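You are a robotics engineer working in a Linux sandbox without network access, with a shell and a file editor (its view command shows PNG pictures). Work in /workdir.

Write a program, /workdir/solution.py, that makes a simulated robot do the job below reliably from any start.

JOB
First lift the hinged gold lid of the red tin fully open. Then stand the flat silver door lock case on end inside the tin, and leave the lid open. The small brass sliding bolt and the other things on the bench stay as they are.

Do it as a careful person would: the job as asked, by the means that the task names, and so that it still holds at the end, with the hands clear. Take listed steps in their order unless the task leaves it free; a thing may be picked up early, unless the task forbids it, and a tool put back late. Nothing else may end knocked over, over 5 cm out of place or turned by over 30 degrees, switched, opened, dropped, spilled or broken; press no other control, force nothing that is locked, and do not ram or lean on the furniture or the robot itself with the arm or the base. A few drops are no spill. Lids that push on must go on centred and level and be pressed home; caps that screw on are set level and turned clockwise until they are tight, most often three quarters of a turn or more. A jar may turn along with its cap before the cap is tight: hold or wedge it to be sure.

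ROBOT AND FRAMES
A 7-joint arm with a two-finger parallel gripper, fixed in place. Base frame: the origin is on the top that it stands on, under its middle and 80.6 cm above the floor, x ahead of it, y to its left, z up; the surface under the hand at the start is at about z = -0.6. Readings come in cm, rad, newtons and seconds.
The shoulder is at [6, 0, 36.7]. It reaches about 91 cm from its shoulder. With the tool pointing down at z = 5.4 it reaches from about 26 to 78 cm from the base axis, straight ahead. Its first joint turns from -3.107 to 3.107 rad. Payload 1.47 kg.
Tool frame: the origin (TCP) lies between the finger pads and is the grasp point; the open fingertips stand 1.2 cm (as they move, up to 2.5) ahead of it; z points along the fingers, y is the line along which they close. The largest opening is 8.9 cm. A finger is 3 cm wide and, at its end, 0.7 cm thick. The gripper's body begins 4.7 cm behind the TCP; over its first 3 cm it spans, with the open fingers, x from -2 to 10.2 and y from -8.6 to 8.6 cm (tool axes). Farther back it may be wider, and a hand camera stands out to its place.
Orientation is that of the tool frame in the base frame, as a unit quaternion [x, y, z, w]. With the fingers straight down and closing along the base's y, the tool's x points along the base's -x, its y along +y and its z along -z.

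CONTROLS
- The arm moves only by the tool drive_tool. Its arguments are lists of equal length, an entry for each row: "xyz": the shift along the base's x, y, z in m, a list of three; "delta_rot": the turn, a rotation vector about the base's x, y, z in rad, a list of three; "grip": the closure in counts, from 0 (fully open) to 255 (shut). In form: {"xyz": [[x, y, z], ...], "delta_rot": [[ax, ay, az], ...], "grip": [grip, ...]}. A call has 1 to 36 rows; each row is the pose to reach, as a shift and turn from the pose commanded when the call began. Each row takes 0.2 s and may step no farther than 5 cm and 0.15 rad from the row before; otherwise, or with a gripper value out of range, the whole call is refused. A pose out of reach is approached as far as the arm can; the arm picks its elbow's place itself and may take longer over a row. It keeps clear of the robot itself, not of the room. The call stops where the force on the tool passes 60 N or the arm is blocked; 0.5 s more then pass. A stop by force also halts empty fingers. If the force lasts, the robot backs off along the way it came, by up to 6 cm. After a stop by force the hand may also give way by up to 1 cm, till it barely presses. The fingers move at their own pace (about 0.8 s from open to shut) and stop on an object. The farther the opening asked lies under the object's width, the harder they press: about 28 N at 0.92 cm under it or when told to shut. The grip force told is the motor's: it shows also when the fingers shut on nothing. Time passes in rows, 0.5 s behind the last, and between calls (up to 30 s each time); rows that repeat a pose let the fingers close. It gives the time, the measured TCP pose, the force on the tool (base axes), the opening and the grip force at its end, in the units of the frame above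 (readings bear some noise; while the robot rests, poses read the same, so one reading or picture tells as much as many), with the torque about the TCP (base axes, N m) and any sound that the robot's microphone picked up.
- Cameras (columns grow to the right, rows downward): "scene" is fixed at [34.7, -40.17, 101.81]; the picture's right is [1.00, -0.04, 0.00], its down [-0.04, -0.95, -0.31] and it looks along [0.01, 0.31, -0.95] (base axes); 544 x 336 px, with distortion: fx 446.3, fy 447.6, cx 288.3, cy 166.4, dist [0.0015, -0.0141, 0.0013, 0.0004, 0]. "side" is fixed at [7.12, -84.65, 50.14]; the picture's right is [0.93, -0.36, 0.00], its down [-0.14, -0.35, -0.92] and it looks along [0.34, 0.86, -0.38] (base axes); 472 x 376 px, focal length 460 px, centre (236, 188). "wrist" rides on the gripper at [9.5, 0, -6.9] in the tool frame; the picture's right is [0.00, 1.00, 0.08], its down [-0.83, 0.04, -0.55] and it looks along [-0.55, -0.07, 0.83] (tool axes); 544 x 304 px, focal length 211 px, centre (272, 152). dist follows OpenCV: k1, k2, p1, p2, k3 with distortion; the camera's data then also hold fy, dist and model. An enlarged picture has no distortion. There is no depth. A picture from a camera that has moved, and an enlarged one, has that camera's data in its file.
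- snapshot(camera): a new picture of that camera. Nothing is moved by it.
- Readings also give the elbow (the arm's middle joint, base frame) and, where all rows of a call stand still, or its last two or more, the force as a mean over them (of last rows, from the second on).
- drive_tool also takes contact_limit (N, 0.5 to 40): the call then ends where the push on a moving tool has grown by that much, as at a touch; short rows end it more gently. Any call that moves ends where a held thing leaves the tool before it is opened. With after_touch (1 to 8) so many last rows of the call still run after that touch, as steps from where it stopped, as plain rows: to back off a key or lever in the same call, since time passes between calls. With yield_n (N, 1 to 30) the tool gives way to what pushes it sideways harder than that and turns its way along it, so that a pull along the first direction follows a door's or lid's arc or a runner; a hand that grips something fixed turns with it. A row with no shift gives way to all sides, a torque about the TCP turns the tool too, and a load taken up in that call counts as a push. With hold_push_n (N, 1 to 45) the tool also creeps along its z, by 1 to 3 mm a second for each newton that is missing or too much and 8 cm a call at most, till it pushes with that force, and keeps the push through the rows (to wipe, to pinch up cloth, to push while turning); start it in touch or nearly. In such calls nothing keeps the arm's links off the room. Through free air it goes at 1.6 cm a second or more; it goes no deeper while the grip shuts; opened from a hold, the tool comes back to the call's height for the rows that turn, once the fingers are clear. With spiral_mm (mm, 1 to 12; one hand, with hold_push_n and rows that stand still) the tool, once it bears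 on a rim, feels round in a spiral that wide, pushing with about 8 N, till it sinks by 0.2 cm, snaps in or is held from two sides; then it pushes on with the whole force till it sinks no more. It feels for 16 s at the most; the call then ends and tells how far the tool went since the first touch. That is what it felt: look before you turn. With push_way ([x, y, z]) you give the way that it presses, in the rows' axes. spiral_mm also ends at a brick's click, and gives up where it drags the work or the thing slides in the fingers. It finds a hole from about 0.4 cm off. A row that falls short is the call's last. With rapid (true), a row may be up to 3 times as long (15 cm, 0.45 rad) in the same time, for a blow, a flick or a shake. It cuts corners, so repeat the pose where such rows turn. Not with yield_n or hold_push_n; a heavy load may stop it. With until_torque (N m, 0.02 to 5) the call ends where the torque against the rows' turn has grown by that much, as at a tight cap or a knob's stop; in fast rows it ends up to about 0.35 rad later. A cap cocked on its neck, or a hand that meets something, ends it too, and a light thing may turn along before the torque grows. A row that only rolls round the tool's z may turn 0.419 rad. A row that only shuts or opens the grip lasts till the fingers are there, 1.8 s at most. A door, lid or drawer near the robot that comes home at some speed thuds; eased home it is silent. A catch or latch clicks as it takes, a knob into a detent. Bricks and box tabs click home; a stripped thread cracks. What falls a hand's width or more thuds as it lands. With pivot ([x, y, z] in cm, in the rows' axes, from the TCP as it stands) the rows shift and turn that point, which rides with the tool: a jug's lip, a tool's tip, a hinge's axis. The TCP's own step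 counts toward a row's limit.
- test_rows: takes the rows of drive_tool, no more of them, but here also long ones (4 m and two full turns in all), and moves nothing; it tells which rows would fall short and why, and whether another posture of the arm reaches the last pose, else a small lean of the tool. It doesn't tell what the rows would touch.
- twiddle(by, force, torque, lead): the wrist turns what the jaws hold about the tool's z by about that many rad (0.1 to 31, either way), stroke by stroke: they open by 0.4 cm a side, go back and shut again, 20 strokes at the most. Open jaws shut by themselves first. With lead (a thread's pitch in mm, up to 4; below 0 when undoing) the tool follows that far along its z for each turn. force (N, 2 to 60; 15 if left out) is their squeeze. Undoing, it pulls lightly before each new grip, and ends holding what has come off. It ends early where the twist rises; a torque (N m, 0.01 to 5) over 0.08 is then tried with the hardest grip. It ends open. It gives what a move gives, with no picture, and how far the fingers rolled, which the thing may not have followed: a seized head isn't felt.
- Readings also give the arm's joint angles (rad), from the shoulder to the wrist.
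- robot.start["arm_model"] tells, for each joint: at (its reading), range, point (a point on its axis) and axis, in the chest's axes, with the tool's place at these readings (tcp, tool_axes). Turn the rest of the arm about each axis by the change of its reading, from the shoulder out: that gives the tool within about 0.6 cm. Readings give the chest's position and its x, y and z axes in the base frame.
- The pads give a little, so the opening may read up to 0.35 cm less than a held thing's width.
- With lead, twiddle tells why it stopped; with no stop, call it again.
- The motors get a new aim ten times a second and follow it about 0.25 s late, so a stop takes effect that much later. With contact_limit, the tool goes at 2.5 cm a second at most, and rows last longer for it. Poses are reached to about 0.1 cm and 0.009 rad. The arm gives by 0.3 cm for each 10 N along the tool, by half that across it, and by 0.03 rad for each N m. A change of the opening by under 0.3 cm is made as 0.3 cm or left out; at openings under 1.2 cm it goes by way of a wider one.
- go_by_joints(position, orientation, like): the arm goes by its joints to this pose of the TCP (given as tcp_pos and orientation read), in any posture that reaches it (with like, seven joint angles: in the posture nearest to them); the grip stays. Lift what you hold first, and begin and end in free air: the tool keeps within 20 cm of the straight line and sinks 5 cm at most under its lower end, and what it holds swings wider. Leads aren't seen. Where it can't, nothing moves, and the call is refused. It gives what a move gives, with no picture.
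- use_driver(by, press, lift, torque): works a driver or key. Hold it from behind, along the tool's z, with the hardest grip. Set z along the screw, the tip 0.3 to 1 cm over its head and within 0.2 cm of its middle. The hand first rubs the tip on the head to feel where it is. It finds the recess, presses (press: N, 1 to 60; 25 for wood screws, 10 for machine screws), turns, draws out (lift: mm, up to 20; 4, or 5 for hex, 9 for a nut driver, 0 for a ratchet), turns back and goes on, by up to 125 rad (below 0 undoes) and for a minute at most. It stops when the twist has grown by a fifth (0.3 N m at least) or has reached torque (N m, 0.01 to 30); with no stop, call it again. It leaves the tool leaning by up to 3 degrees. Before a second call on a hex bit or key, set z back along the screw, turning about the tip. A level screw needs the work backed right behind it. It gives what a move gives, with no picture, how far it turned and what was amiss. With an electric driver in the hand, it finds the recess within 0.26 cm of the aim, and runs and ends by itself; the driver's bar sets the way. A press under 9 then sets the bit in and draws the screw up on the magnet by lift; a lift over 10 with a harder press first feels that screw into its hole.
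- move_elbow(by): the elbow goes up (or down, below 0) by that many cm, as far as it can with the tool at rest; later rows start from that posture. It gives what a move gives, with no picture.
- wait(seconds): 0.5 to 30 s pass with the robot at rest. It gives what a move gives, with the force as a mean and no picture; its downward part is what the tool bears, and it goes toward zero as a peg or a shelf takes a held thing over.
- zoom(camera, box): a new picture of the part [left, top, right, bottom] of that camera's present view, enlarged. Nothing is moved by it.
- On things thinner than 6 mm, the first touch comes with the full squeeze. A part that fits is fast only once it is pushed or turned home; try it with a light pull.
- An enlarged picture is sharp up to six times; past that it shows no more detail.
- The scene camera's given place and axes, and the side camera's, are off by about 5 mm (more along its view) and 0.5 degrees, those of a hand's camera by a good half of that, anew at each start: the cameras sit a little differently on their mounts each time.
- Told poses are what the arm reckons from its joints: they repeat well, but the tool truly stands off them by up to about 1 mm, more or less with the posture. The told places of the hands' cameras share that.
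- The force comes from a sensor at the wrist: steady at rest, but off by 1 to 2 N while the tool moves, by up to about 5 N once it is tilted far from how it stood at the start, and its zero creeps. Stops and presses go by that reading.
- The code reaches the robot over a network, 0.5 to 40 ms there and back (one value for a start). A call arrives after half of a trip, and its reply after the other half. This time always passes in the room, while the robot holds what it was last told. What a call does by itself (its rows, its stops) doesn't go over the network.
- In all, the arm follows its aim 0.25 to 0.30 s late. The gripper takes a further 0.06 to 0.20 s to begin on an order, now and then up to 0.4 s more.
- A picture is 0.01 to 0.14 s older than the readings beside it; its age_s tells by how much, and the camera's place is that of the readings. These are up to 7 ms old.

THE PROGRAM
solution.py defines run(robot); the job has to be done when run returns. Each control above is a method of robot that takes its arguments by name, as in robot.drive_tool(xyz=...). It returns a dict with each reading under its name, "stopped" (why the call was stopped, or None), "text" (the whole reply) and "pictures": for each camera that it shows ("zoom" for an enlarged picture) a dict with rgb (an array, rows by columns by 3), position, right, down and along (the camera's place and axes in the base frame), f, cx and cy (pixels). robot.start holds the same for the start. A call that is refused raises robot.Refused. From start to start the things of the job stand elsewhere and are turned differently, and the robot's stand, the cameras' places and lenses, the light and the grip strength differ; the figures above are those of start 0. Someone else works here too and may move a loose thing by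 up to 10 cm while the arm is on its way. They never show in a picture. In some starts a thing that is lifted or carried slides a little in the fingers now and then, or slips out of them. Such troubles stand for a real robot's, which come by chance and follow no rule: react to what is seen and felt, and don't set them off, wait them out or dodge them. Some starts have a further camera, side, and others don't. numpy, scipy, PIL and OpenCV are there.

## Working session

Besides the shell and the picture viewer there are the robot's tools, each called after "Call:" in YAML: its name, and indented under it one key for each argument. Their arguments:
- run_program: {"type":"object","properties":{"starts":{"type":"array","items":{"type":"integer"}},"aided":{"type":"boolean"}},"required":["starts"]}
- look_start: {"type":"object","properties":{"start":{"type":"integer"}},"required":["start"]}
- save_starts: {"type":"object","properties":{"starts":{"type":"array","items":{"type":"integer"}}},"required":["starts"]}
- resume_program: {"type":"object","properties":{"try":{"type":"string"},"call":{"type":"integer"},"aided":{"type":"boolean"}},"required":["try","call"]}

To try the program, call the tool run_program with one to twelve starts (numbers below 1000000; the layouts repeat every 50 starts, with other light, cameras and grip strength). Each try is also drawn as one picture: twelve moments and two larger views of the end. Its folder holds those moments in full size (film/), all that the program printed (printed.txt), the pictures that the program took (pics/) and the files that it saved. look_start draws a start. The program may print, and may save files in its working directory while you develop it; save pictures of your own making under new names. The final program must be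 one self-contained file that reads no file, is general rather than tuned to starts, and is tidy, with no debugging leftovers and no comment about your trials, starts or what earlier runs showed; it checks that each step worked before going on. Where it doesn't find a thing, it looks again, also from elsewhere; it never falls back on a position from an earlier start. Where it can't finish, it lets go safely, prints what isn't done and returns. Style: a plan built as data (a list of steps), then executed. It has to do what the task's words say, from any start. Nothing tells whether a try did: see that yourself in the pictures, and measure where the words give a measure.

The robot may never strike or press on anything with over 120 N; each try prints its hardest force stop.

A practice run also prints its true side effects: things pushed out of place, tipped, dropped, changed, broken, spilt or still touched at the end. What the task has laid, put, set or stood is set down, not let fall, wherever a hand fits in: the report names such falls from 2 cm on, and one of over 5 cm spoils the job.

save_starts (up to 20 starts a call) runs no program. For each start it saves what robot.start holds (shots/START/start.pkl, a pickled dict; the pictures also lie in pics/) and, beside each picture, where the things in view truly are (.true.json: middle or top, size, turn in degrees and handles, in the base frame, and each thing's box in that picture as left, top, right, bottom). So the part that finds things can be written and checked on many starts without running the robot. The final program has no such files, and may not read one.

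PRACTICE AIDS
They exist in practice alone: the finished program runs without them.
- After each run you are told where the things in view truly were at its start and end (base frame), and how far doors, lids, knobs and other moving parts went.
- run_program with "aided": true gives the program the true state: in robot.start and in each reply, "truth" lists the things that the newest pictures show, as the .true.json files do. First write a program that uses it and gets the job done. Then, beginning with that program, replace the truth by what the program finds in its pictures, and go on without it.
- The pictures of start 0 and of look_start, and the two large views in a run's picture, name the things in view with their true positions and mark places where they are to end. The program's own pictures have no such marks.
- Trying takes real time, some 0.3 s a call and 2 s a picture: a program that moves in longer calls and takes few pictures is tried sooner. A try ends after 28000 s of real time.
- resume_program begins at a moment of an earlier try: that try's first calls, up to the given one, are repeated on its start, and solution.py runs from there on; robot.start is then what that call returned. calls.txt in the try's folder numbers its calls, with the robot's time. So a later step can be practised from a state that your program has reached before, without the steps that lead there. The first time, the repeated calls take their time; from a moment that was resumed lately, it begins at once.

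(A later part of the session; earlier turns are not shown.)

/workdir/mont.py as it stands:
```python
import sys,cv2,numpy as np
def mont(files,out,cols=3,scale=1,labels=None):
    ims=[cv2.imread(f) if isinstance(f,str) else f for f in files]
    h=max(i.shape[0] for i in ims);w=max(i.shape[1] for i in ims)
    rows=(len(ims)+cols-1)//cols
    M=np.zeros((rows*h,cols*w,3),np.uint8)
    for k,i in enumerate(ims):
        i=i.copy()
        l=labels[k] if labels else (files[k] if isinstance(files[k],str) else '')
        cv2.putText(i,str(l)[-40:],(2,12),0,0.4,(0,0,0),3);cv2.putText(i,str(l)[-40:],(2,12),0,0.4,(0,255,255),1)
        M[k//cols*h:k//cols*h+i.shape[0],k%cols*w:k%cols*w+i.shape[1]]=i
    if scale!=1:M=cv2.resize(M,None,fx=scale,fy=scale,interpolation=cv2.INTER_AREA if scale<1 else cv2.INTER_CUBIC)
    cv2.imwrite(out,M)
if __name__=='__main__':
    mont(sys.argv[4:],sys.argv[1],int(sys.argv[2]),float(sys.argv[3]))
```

View /tmp/a.png

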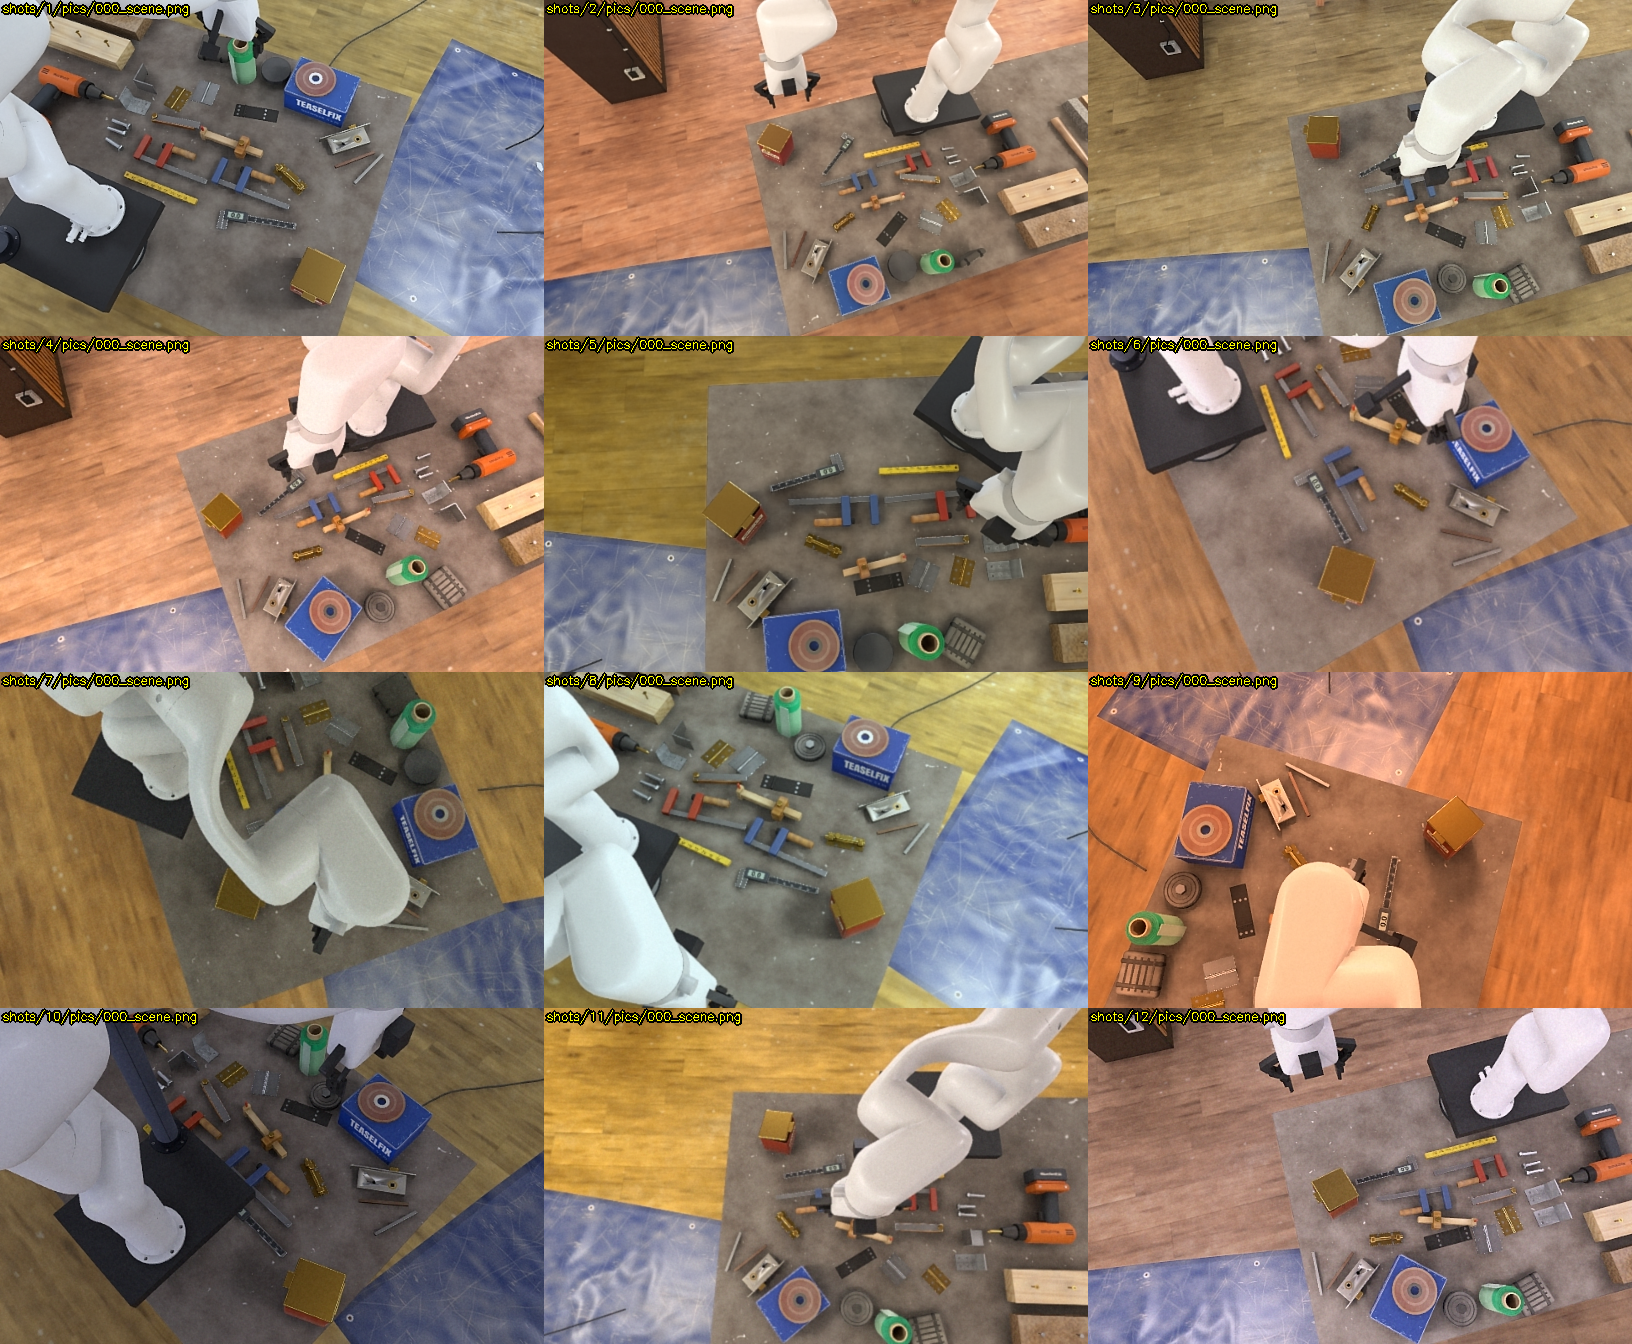

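View /tmp/b.png

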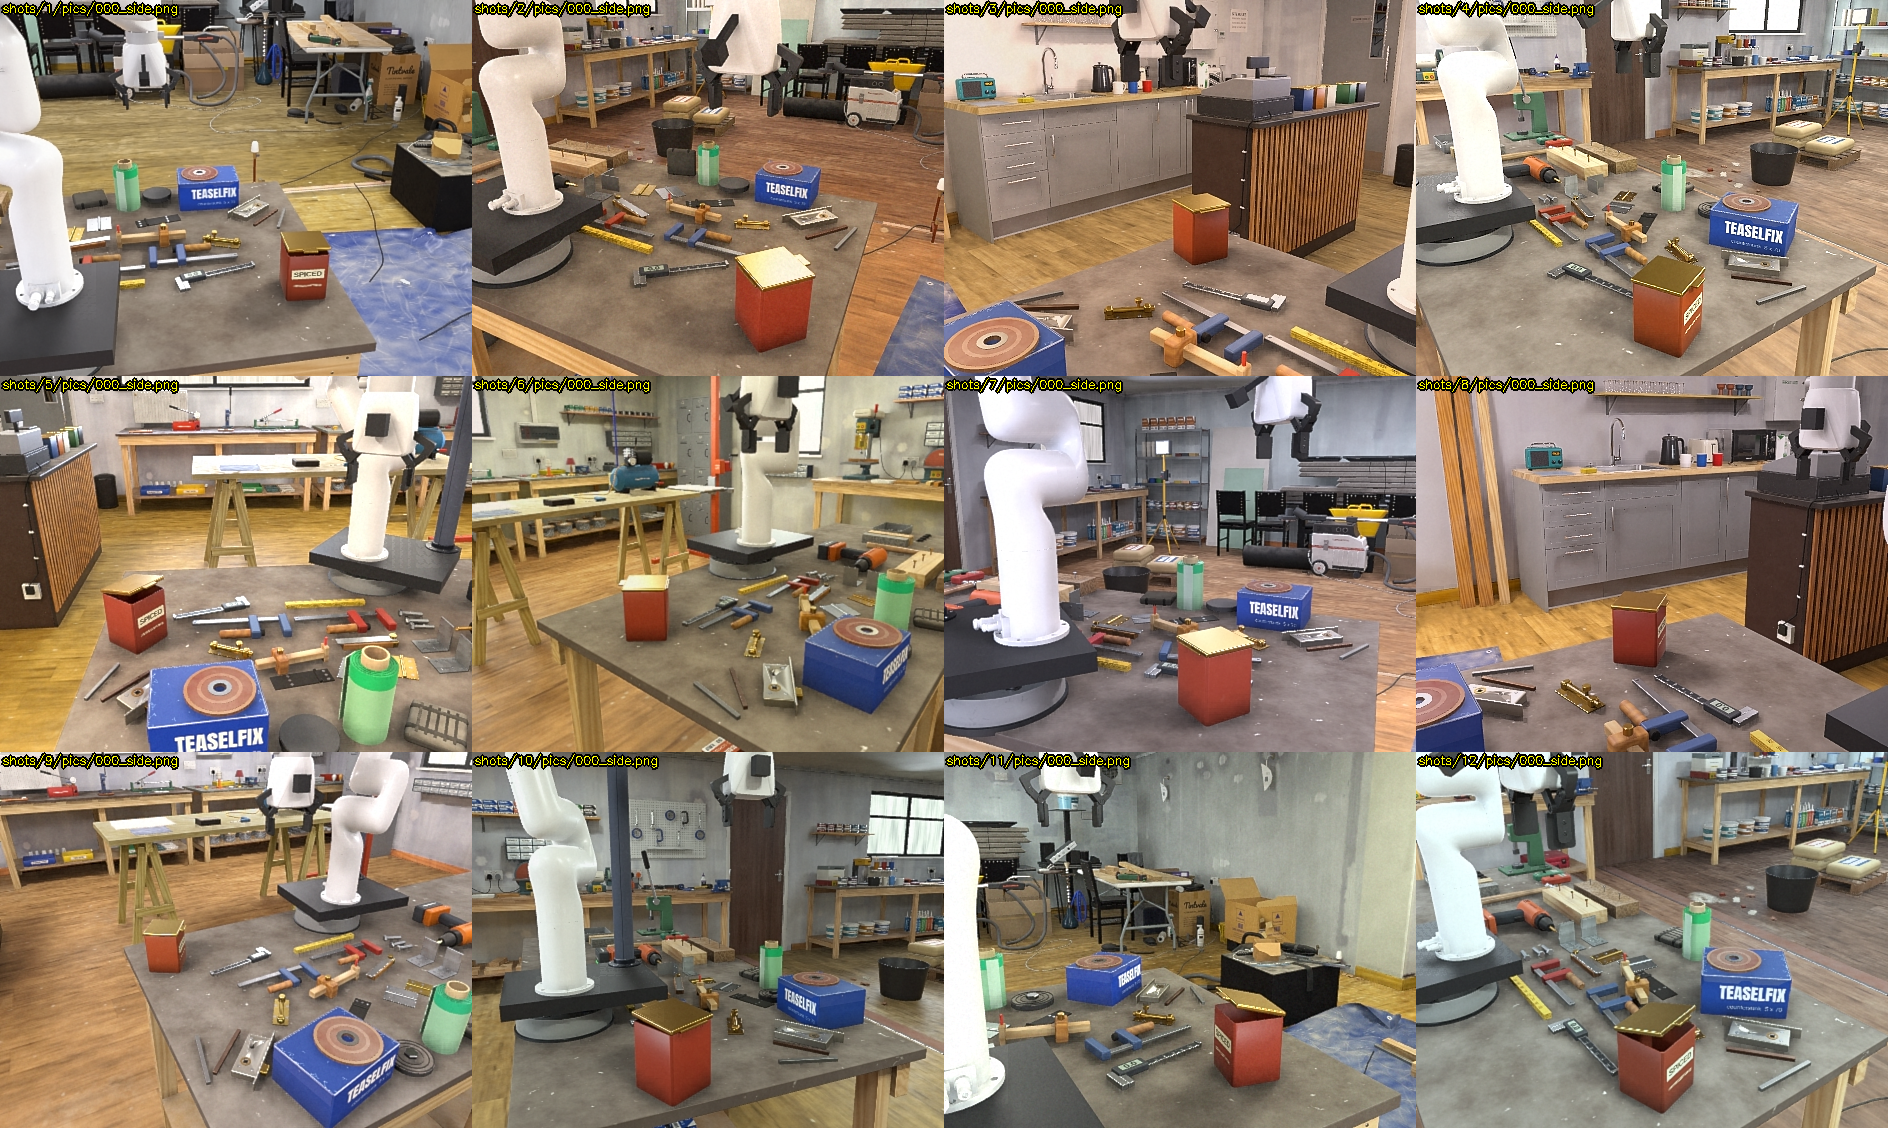

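View /tmp/c.png

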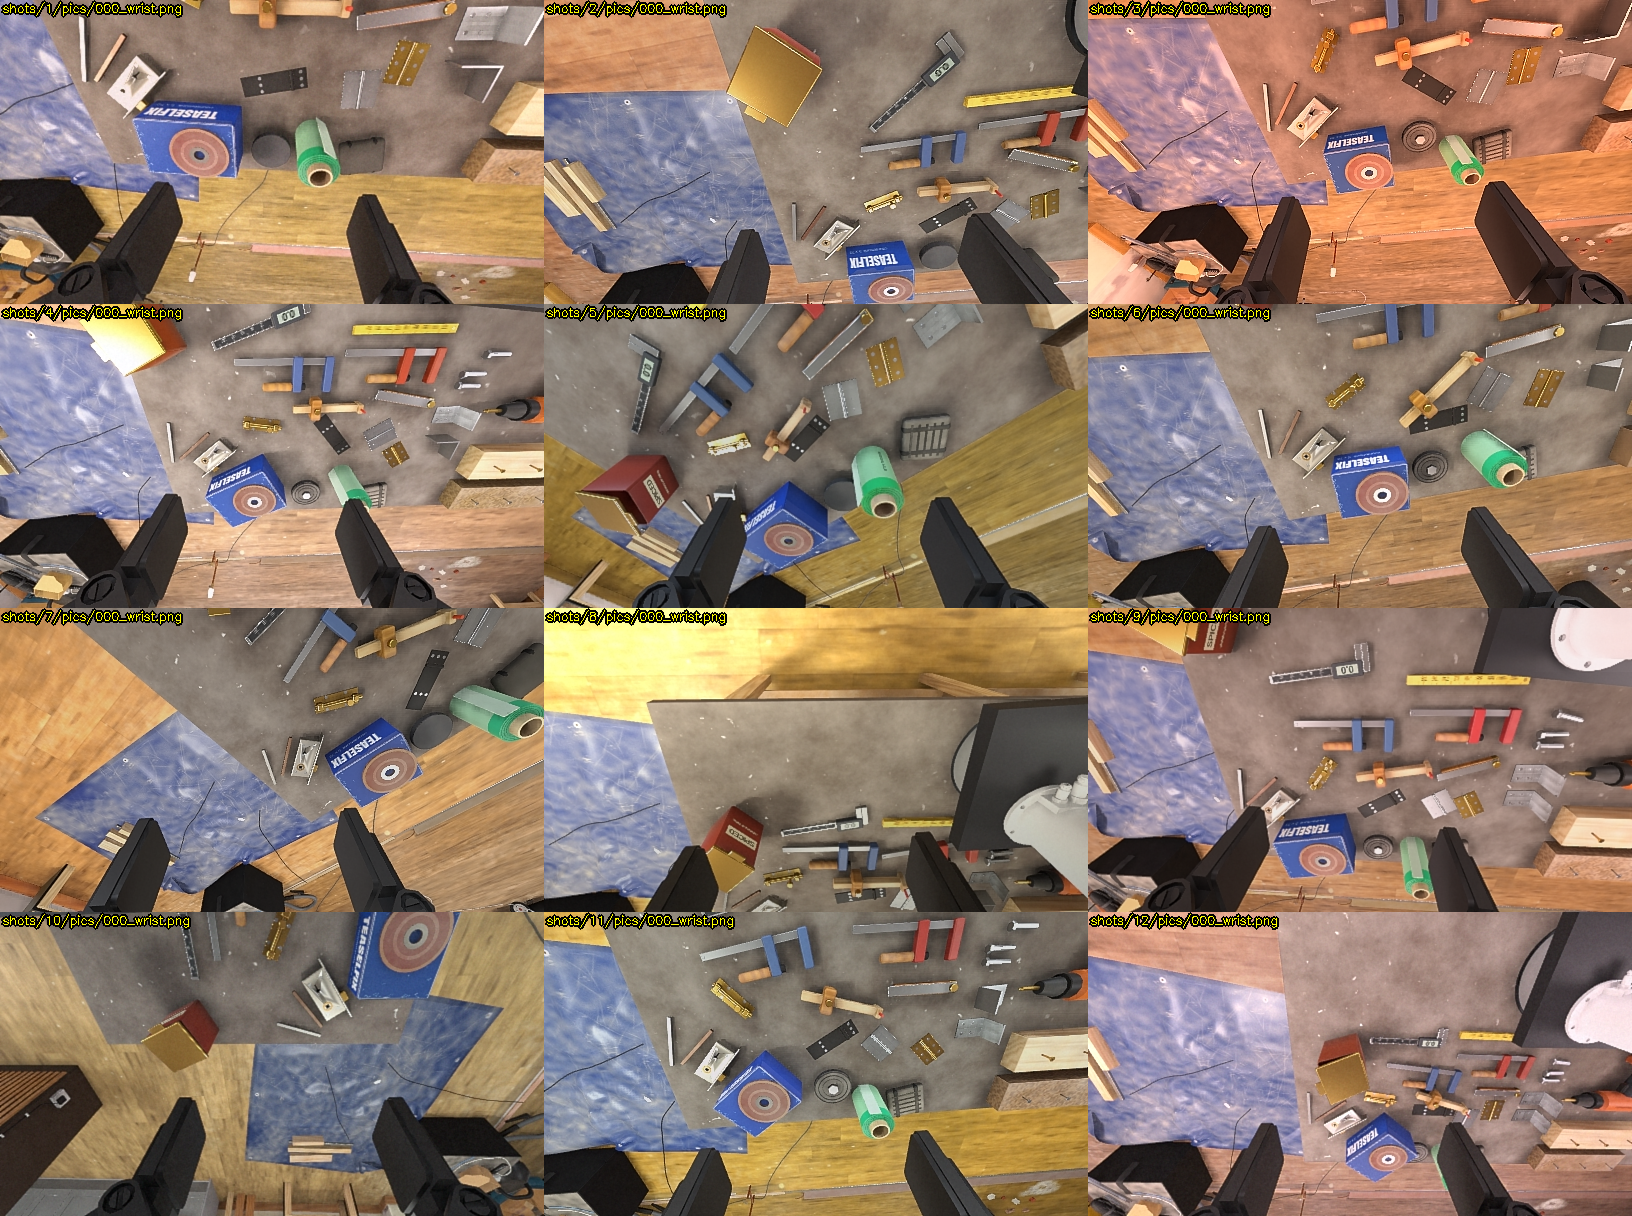

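```bash
cd /workdir; cat > cams.py <<'E'
import pickle,numpy as np,json,glob
from scipy.spatial.transform import Rotation as Rot
np.set_printoptions(precision=2,suppress=True,linewidth=200)
for s in range(40):
    st=pickle.load(open(f'shots/{s}/start.pkl','rb'))
    R=Rot.from_quat(st['orientation']).as_matrix();p=np.array(st['tcp_pos'])
    w=st['pictures']['wrist'];c=st['pictures']['scene']
    th={}
    for f in glob.glob(f'shots/{s}/pics/*.true.json'):
        for t in json.load(open(f))['things']: th[t['name']]=t
    L=th['lock case'];B=th.get('large screw box');T=th['spiced caddy lid']
    a=np.radians(L['yaw']);M=np.array([[np.cos(a),np.sin(a)],[-np.sin(a),np.cos(a)]])
    rel=(M@(np.array(B['centre'])-L['centre'])[:2],B['yaw']-L['yaw'],B['size']) if B else None
    fr=np.array(T['handles'][0])-T['pivot'];be=np.degrees(np.arctan2(T['centre'][1],T['centre'][0]-6))
    print(s,R.T@(w['position']-p),R.T@w['along'],round(w['f']),'dist' in w,round(c['f']),'dist' in c,st['chest axes'][0][1],'tin r %.0f front %.0f'%(np.hypot(T['centre'][1],T['centre'][0]-6),(np.degrees(np.arctan2(fr[1],fr[0]))-be+180)%360-180),'lock r %.0f'%np.hypot(L['centre'][1],L['centre'][0]-6),*(rel or []))
E
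python3 cams.py
cat > solution.py <<'E'
import numpy as np, pickle
from scipy.spatial.transform import Rotation as Rot
def look_pose(robot,target,az,el,dist,up=1):
    st=robot.start;R=Rot.from_quat(st['orientation']).as_matrix();w=st['pictures']['wrist']
    cp=R.T@(np.array(w['position'])-st['tcp_pos']);cR=R.T@np.array([w['right'],w['down'],w['along']]).T
    al=np.array([np.cos(az)*np.cos(el),np.sin(az)*np.cos(el),-np.sin(el)])
    rt=up*np.array([np.sin(az),-np.cos(az),0]);dn=np.cross(al,rt)
    Rt=Rot.from_matrix(np.array([rt,dn,al]).T@cR.T)
    return np.array(target)-al*dist-Rt.apply(cp),Rt.as_quat()
def run(robot):
    th={t['name']:t for t in robot.start['truth']}
    T=np.array(th['spiced tea caddy']['centre'])+[0,0,3];L=np.array(th['lock case']['centre'])
    for tg,az,el,d in [(T,100,35,28),(T,155,25,28),(T,200,45,28),(T,150,85,28),(L,180,85,28),(L,90,45,28),(L,180,45,28)]:
        p,q=look_pose(robot,tg,np.radians(az),np.radians(el),d,-1)
        try:
            r=robot.go_by_joints(position=list(p),orientation=list(q))
            print(r['text'])
        except robot.Refused as e:
            print('refused',e);continue
        r=robot.zoom(camera='wrist',box=[272-80,152-80,272+80,152+80])
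        z=r['pictures']['zoom'];print({k:(v if k!='rgb' else v.shape) for k,v in z.items()})
    print(r.keys(),r['text'])
    r=robot.drive_tool(xyz=[[0,0,0.01]],delta_rot=[[0,0,0]],grip=[80]);print(r.keys(),r['pictures'].keys(),r['text'])
    r=robot.test_rows(xyz=[[0,0,0.01],[0.5,0,0]],delta_rot=[[0,0,0]]*2,grip=[80]*2);print({k:v for k,v in r.items() if k!='truth'})
E
```

```text
0 [ 9.43 -0.02 -6.88] [-0.55 -0.07  0.83] 211 False 446 True -0.0003 tin r 41 front -68 lock r 58 [-1.89 13.17] -5.0 [15.5, 12.4, 9.6]
1 [ 8.3   0.31 -6.45] [-0.57 -0.02  0.82] 218 False 405 True 0.0 tin r 54 front -100 lock r 66 [-2.81 14.9 ] -42.0 [17.7, 12.0, 9.1]
2 [ 8.81 -0.53 -6.4 ] [-0.48 -0.06  0.88] 231 False 285 True -0.0001 tin r 57 front 51 lock r 67
3 [ 8.66 -0.58 -6.49] [-0.57 -0.07  0.82] 211 False 317 True -0.0001 tin r 52 front -10 lock r 63
4 [ 8.64 -0.5  -6.57] [-0.52  0.07  0.85] 199 False 317 True 0.0 tin r 55 front 12 lock r 62
5 [ 8.63 -0.01 -6.82] [-0.55 -0.06  0.84] 235 False 423 True -0.0003 tin r 64 front 120 lock r 69
6 [ 8.76  0.06 -6.93] [-0.48 -0.02  0.88] 220 False 451 True 0.0 tin r 53 front -55 lock r 66 [-4.27 13.89] -36.0 [15.7, 12.3, 8.6]
7 [ 9.21  0.54 -6.59] [-0.54  0.04  0.84] 225 False 451 True -0.0003 tin r 32 front 42 lock r 62
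8 [ 8.87  0.49 -6.79] [-0.45 -0.01  0.89] 240 False 438 True 0.0001 tin r 58 front -145 lock r 68
9 [ 8.56  0.12 -6.94] [-0.45 -0.02  0.89] 214 False 438 True 0.0 tin r 58 front 151 lock r 68
10 [ 8.74 -0.38 -6.46] [-0.57 -0.04  0.82] 226 False 442 True 0.0 tin r 35 front -180 lock r 53
11 [ 8.83  0.1  -6.54] [-0.46  0.01  0.89] 217 False 343 True -0.0002 tin r 45 front 167 lock r 64 [-1.55 12.54] -8.0 [15.5, 12.6, 8.4]
12 [ 8.94 -0.37 -6.55] [-0.47  0.03  0.88] 208 False 341 True 0.0 tin r 54 front 0 lock r 65
13 [ 8.79  0.08 -6.49] [-0.47 -0.05  0.88] 252 False 302 True 0.0005 tin r 43 front -125 lock r 65
14 [ 8.8   0.27 -6.87] [-0.48 -0.04  0.88] 241 False 386 True -0.0002 tin r 56 front 111 lock r 66
15 [ 8.5  -0.51 -6.75] [-0.53  0.03  0.85] 242 False 433 True 0.0003 tin r 60 front 37 lock r 67
16 [ 8.71  0.33 -6.54] [-0.57  0.05  0.82] 216 False 367 True 0.0 tin r 58 front -113 lock r 69 [-2.46 13.06] -17.0 [15.9, 12.1, 9.1]
17 [ 8.93  0.51 -6.61] [-0.48  0.04  0.88] 212 False 380 True 0.0 tin r 60 front -126 lock r 69
18 [ 8.65 -0.14 -6.57] [-0.54 -0.03  0.84] 211 False 420 True 0.0 tin r 56 front -76 lock r 64
19 [ 8.71 -0.37 -6.43] [-0.57 -0.03  0.82] 213 False 446 True 0.0003 tin r 41 front -120 lock r 61
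20 [ 8.46 -0.44 -6.5 ] [-0.44  0.03  0.9 ] 220 False 315 True -0.0002 tin r 59 front 86 lock r 63
21 [ 9.35  0.35 -6.92] [-0.47 -0.07  0.88] 243 False 344 True -0.0004 tin r 71 front -116 lock r 80
22 [ 8.52 -0.21 -6.89] [-0.45 -0.01  0.89] 207 False 433 True 0.0005 tin r 41 front 11 lock r 67
23 [ 9.02  0.04 -6.68] [-0.55  0.06  0.83] 203 False 425 True 0.0 tin r 50 front 136 lock r 61
24 [ 9.17 -0.53 -6.62] [-0.49 -0.02  0.87] 210 False 390 True -0.0001 tin r 63 front -32 lock r 80
25 [ 8.23  0.23 -6.46] [-0.58  0.07  0.82] 224 False 433 True 0.0005 tin r 59 front -170 lock r 66
26 [ 9.13 -0.14 -6.83] [-0.51 -0.01  0.86] 208 False 325 True 0.0 tin r 50 front 163 lock r 57
27 [ 8.13  0.25 -6.36] [-0.53  0.06  0.84] 237 False 338 True 0.0 tin r 80 front -96 lock r 80
28 [ 8.88 -0.08 -6.4 ] [-0.58 -0.01  0.81] 236 False 425 True -0.0004 tin r 49 front -54 lock r 58
29 [ 8.56  0.31 -6.4 ] [-0.57 -0.06  0.82] 234 False 442 True 0.0 tin r 50 front -129 lock r 62
30 [ 8.72 -0.53 -6.83] [-0.44 -0.07  0.9 ] 245 False 433 True -0.0005 tin r 50 front 80 lock r 61
31 [ 9.05 -0.45 -6.36] [-0.49  0.01  0.87] 233 False 455 True 0.0005 tin r 56 front -94 lock r 80
32 [ 8.29  0.18 -6.62] [-0.59  0.03  0.81] 251 False 451 True 0.0 tin r 50 front 128 lock r 63
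33 [ 9.43 -0.08 -6.89] [-0.44  0.06  0.89] 205 False 429 True -0.0001 tin r 49 front -53 lock r 60
34 [ 8.38  0.32 -6.8 ] [-0.49  0.01  0.87] 207 False 446 True 0.0 tin r 65 front -41 lock r 79
35 [ 8.4  -0.04 -6.76] [-0.46  0.07  0.89] 224 False 301 True 0.0 tin r 31 front 47 lock r 53 [-0.9  15.61] -27.0 [15.3, 13.7, 8.7]
36 [ 8.67 -0.55 -6.85] [-0.57  0.06  0.82] 227 False 446 True 0.0001 tin r 59 front 165 lock r 62 [-0.49 14.14] -52.0 [15.3, 12.2, 8.4]
37 [ 8.27  0.49 -6.34] [-0.55 -0.03  0.83] 224 False 442 True 0.0005 tin r 76 front 139 lock r 81
38 [ 8.45 -0.53 -6.72] [-0.45  0.05  0.89] 238 False 438 True -0.0003 tin r 51 front 179 lock r 61 [-8.9 15.4] 13.0 [17.5, 13.1, 9.1]
39 [ 8.75  0.42 -6.75] [-0.46  0.    0.89] 203 False 438 True -0.0001 tin r 48 front -6 lock r 69
```

Call:
run_program:
  starts: [0]
  aided: true

```text
start 0: the program ran to its end; ended at 15 s after 16 calls; force stops 0; side effects: none; picture: runs/003_start0/film.png
truly, at the start (base frame, cm): spiced caddy lid middle [34.5, -29.6, 11.8], turned to 11.7 degrees (shut 0.0, open 105.0); lock case middle [64.1, -5.6, 0.5], turned -6.0 degrees; grinding disc middle [61.7, 8.5, 9.3], turned 11.0 degrees; bolt knob middle [49.6, -7.2, 0.6], slid to -0.0 (shut 0.0, open 2.9); barrel bolt middle [50.0, -7.5, 0.3], turned -43.0 degrees; blue clamp jaw middle [36.7, -3.1, 0.4], slid to -3.45 (shut -3.4, open 10.8); gauge fence middle [41.4, 6.4, 1.5], slid to 0.0 (shut 0.0, open 8.2); sliding clamp middle [36.9, -5.0, 0.4], turned -49.0 degrees; pencil gauge middle [39.3, 8.7, 1.5], turned -48.0 degrees; digital caliper middle [30.4, -13.8, -0.1], turned -54.0 degrees; spiced tea caddy middle [34.4, -29.6, 4.9], turned -24.0 degrees; caliper jaw middle [27.8, -8.1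, 0.1], slid to -0.0 (shut 0.0, open 11.0); large screw box middle [63.6, 7.7, 4.2], turned -11.0 degrees
truly, at the end (base frame, cm): spiced caddy lid middle [34.5, -29.6, 11.8], turned to 11.7 degrees (shut 0.0, open 105.0); lock case middle [64.1, -5.6, 0.5], turned -6.0 degrees; lock latch middle [66.9, -3.1, 0.2], slid to -0.0 (shut 0.0, open 1.1); door spindle middle [65.4, -11.6, -0.2], turned 0.0 degrees; grinding disc middle [61.7, 8.5, 9.3], turned 11.0 degrees; door spindle middle [66.9, -16.2, -0.2], turned 23.0 degrees; large screw box middle [63.6, 7.7, 4.2], turned -11.0 degrees; bolt knob middle [49.6, -7.2, 0.6], slid to -0.0 (shut 0.0, open 2.9); barrel bolt middle [50.0, -7.5, 0.3], turned -43.0 degrees; backing pad middle [57.9, 23.0, 0.6], turned -72.0 degrees; gauge fence middle [41.4, 6.4, 1.5], slid to 0.0 (shut 0.0, open 8.2); blue clamp jaw middle [36.7, -3.1, 0.4], slid to -3.45 (shut -3.4, open 10.8); pencil gauge middle [39.3, 8.7, 1.5], turned -48.0 degrees; strap hinge leaf middle [46.1, 22.2, -0.4], turned to -0.0 degrees (shut 0.0, open 175.0); masking film roll middle [51.9, 30.6, 6.4], turned -49.0 degrees; sliding clamp middle [36.9, -5.0, 0.4], turned -49.0 degrees
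truly, parts that move: spiced caddy lid turns from 0 (shut) to 105 (open) degrees: 11.7 at the start, 11.7 to 11.7 on the way, 11.7 at the end; bolt knob slides from 0 (shut) to 29 (open) mm: -0 at the start, -0 to -0 on the way, -0 at the end; blue clamp jaw slides from -34 (shut) to 108 (open) mm: -34.5 at the start, -34.5 to -34.5 on the way, -34.5 at the end; gauge fence slides from 0 (shut) to 82 (open) mm: 0 at the start, 0 to 0 on the way, 0 at the end; caliper jaw slides from 0 (shut) to 110 (open) mm: -0 at the start, -0 to -0 on the way, -0 at the end; lock latch slides from 0 (shut) to 11 (open) mm: -0 at the start, -0 to -0 on the way, -0 at the end; strap hinge leaf turns from 0 (shut) to 175 (open) degrees: -0 at the start, -0 to -0 on the way, -0 at the end
 401.7, 'cx': 272.0, 'cy': 152.0, 'age_s': 0.078, 'rgb': (304, 544, 3)}
t: 12.0
tcp_pos: [63.5, -14.86, 15.44]
orientation: [0.706, -0.699, -0.1, -0.044]
contact_force: [-0.6, -0.1, 0.0]
ft_torque: [0.0, -0.09, -0.02]
finger_gap: 8.87
gripper_force: 0.0
joint angles: [-0.194, 0.726, -0.155, 1.497, 0.307, 1.086, 1.079]
elbow: [28.7, -5.29, 55.2]
chest position: [0.0, 0.01, 36.7]
chest axes: [[1.0, 0.0, 0.0], [0.0, 1.0, 0.0], [0.0, 0.0, 1.0]]
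{'position': array([ 64.05, -25.47,  20.22]), 'right': array([-1.    ,  0.0012, -0.    ]), 'down': array([0.0008, 0.7065, 0.7077]), 'along': array([ 0.0008,  0.7077, -0.7065]), 'f': 401.7, 'cx': 272.0, 'cy': 152.0, 'age_s': 0.094, 'rgb': (304, 544, 3)}
t: 14.1
tcp_pos: [73.18, -6.15, 15.43]
orientation: [0.994, 0.007, -0.099, 0.04]
contact_force: [0.0, 0.2, 0.0]
ft_torque: [-0.04, -0.02, 0.0]
finger_gap: 8.87
gripper_force: 0.1
joint angles: [-0.04, 1.278, -0.068, 0.492, -0.028, 1.564, -0.077]
elbow: [35.47, -1.6, 40.17]
chest position: [0.0, 0.01, 36.7]
chest axes: [[1.0, 0.0001, 0.0], [-0.0001, 1.0, 0.0], [0.0, 0.0, 1.0]]
{'position': array([83.73, -5.54, 20.3 ]), 'right': array([ 1.7e-03, -1.0e+00,  9.0e-04]), 'down': array([-7.103e-01, -6.000e-04,  7.039e-01]), 'along': array([-0.7039, -0.0018, -0.7103]), 'f': 401.7, 'cx': 272.0, 'cy': 152.0, 'age_s': 0.094, 'rgb': (304, 544, 3)}
dict_keys(['stopped', 'text', '1.90 times; it has an f, cx and cy of its own', 'truth', 'pictures']) 1.90 times; it has an f, cx and cy of its own
dict_keys(['stopped', 'text', 't', 'tcp_pos', 'orientation', 'contact_force', 'ft_torque', 'finger_gap', 'gripper_force', 'joint angles', 'elbow', "joints allow a turn about the tool's z of", 'chest position', 'chest axes', 'truth', 'pictures']) dict_keys([]) t: 15.4
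tcp_pos: [73.14, -6.2, 16.43]
orientation: [0.994, 0.006, -0.099, 0.04]
contact_force: [-0.2, 0.4, -0.3]
ft_torque: [-0.07, -0.02, 0.01]
finger_gap: 6.08
gripper_force: 0.1
joint angles: [-0.042, 1.276, -0.07, 0.468, -0.026, 1.592, -0.077]
elbow: [35.47, -1.6, 40.17]
joints allow a turn about the tool's z of: [3.142, -2.967]
chest position: [0.0, 0.01, 36.7]
chest axes: [[1.0, 0.0, 0.0], [0.0, 1.0, 0.0], [0.0, 0.0, 1.0]]
{'stopped': None, 'text': 'would fall short: row 2 (row 2: the arm is stretched; short by 50.1 cm and 0.0 rad; no clear posture reaches the last pose from here)', 'would fall short': 'row 2 (row 2: the arm is stretched; short by 50.1 cm and 0.0 rad; no clear posture reaches the last pose from here)', 'pictures': {}}
```

```bash
cd /workdir; ls runs/003_start0 runs/003_start0/*/; cat runs/003_start0/calls.txt | cut -c1-200; grep -i -A1 refus runs/003_start0/printed.txt; python3 mont.py /tmp/a.png 2 1.5 runs/003_start0/pics/*zoom*.png
```

```text
runs/003_start0:
calls.txt
film
film.png
pics
printed.txt
solution.py

runs/003_start0/film/:
00_0s.png
01_0s.png
02_7s.png
03_7s.png
04_7s.png
05_7s.png
06_12s.png
07_12s.png
08_12s.png
09_12s.png
10_15s.png
11_15s.png

runs/003_start0/pics/:
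000_scene.json
000_scene.png
000_side.json
000_side.png
000_wrist.json
000_wrist.png
002_zoom.json
002_zoom.png
004_zoom.json
004_zoom.png
007_zoom.json
007_zoom.png
009_zoom.json
009_zoom.png
011_zoom.json
011_zoom.png
014_zoom.json
014_zoom.png
016_zoom.json
016_zoom.png
1 3.3 s go_by_joints
2 3.4 s zoom
3 4.8 s go_by_joints
4 4.8 s zoom
5 6.7 s go_by_joints
6 6.7 s zoom
7 8.3 s go_by_joints
8 8.3 s zoom
9 10.0 s go_by_joints
10 10.0 s zoom
11 12.0 s go_by_joints
12 12.0 s zoom
13 14.1 s go_by_joints
14 14.1 s zoom
15 15.4 s drive_tool
16 15.5 s test_rows
```

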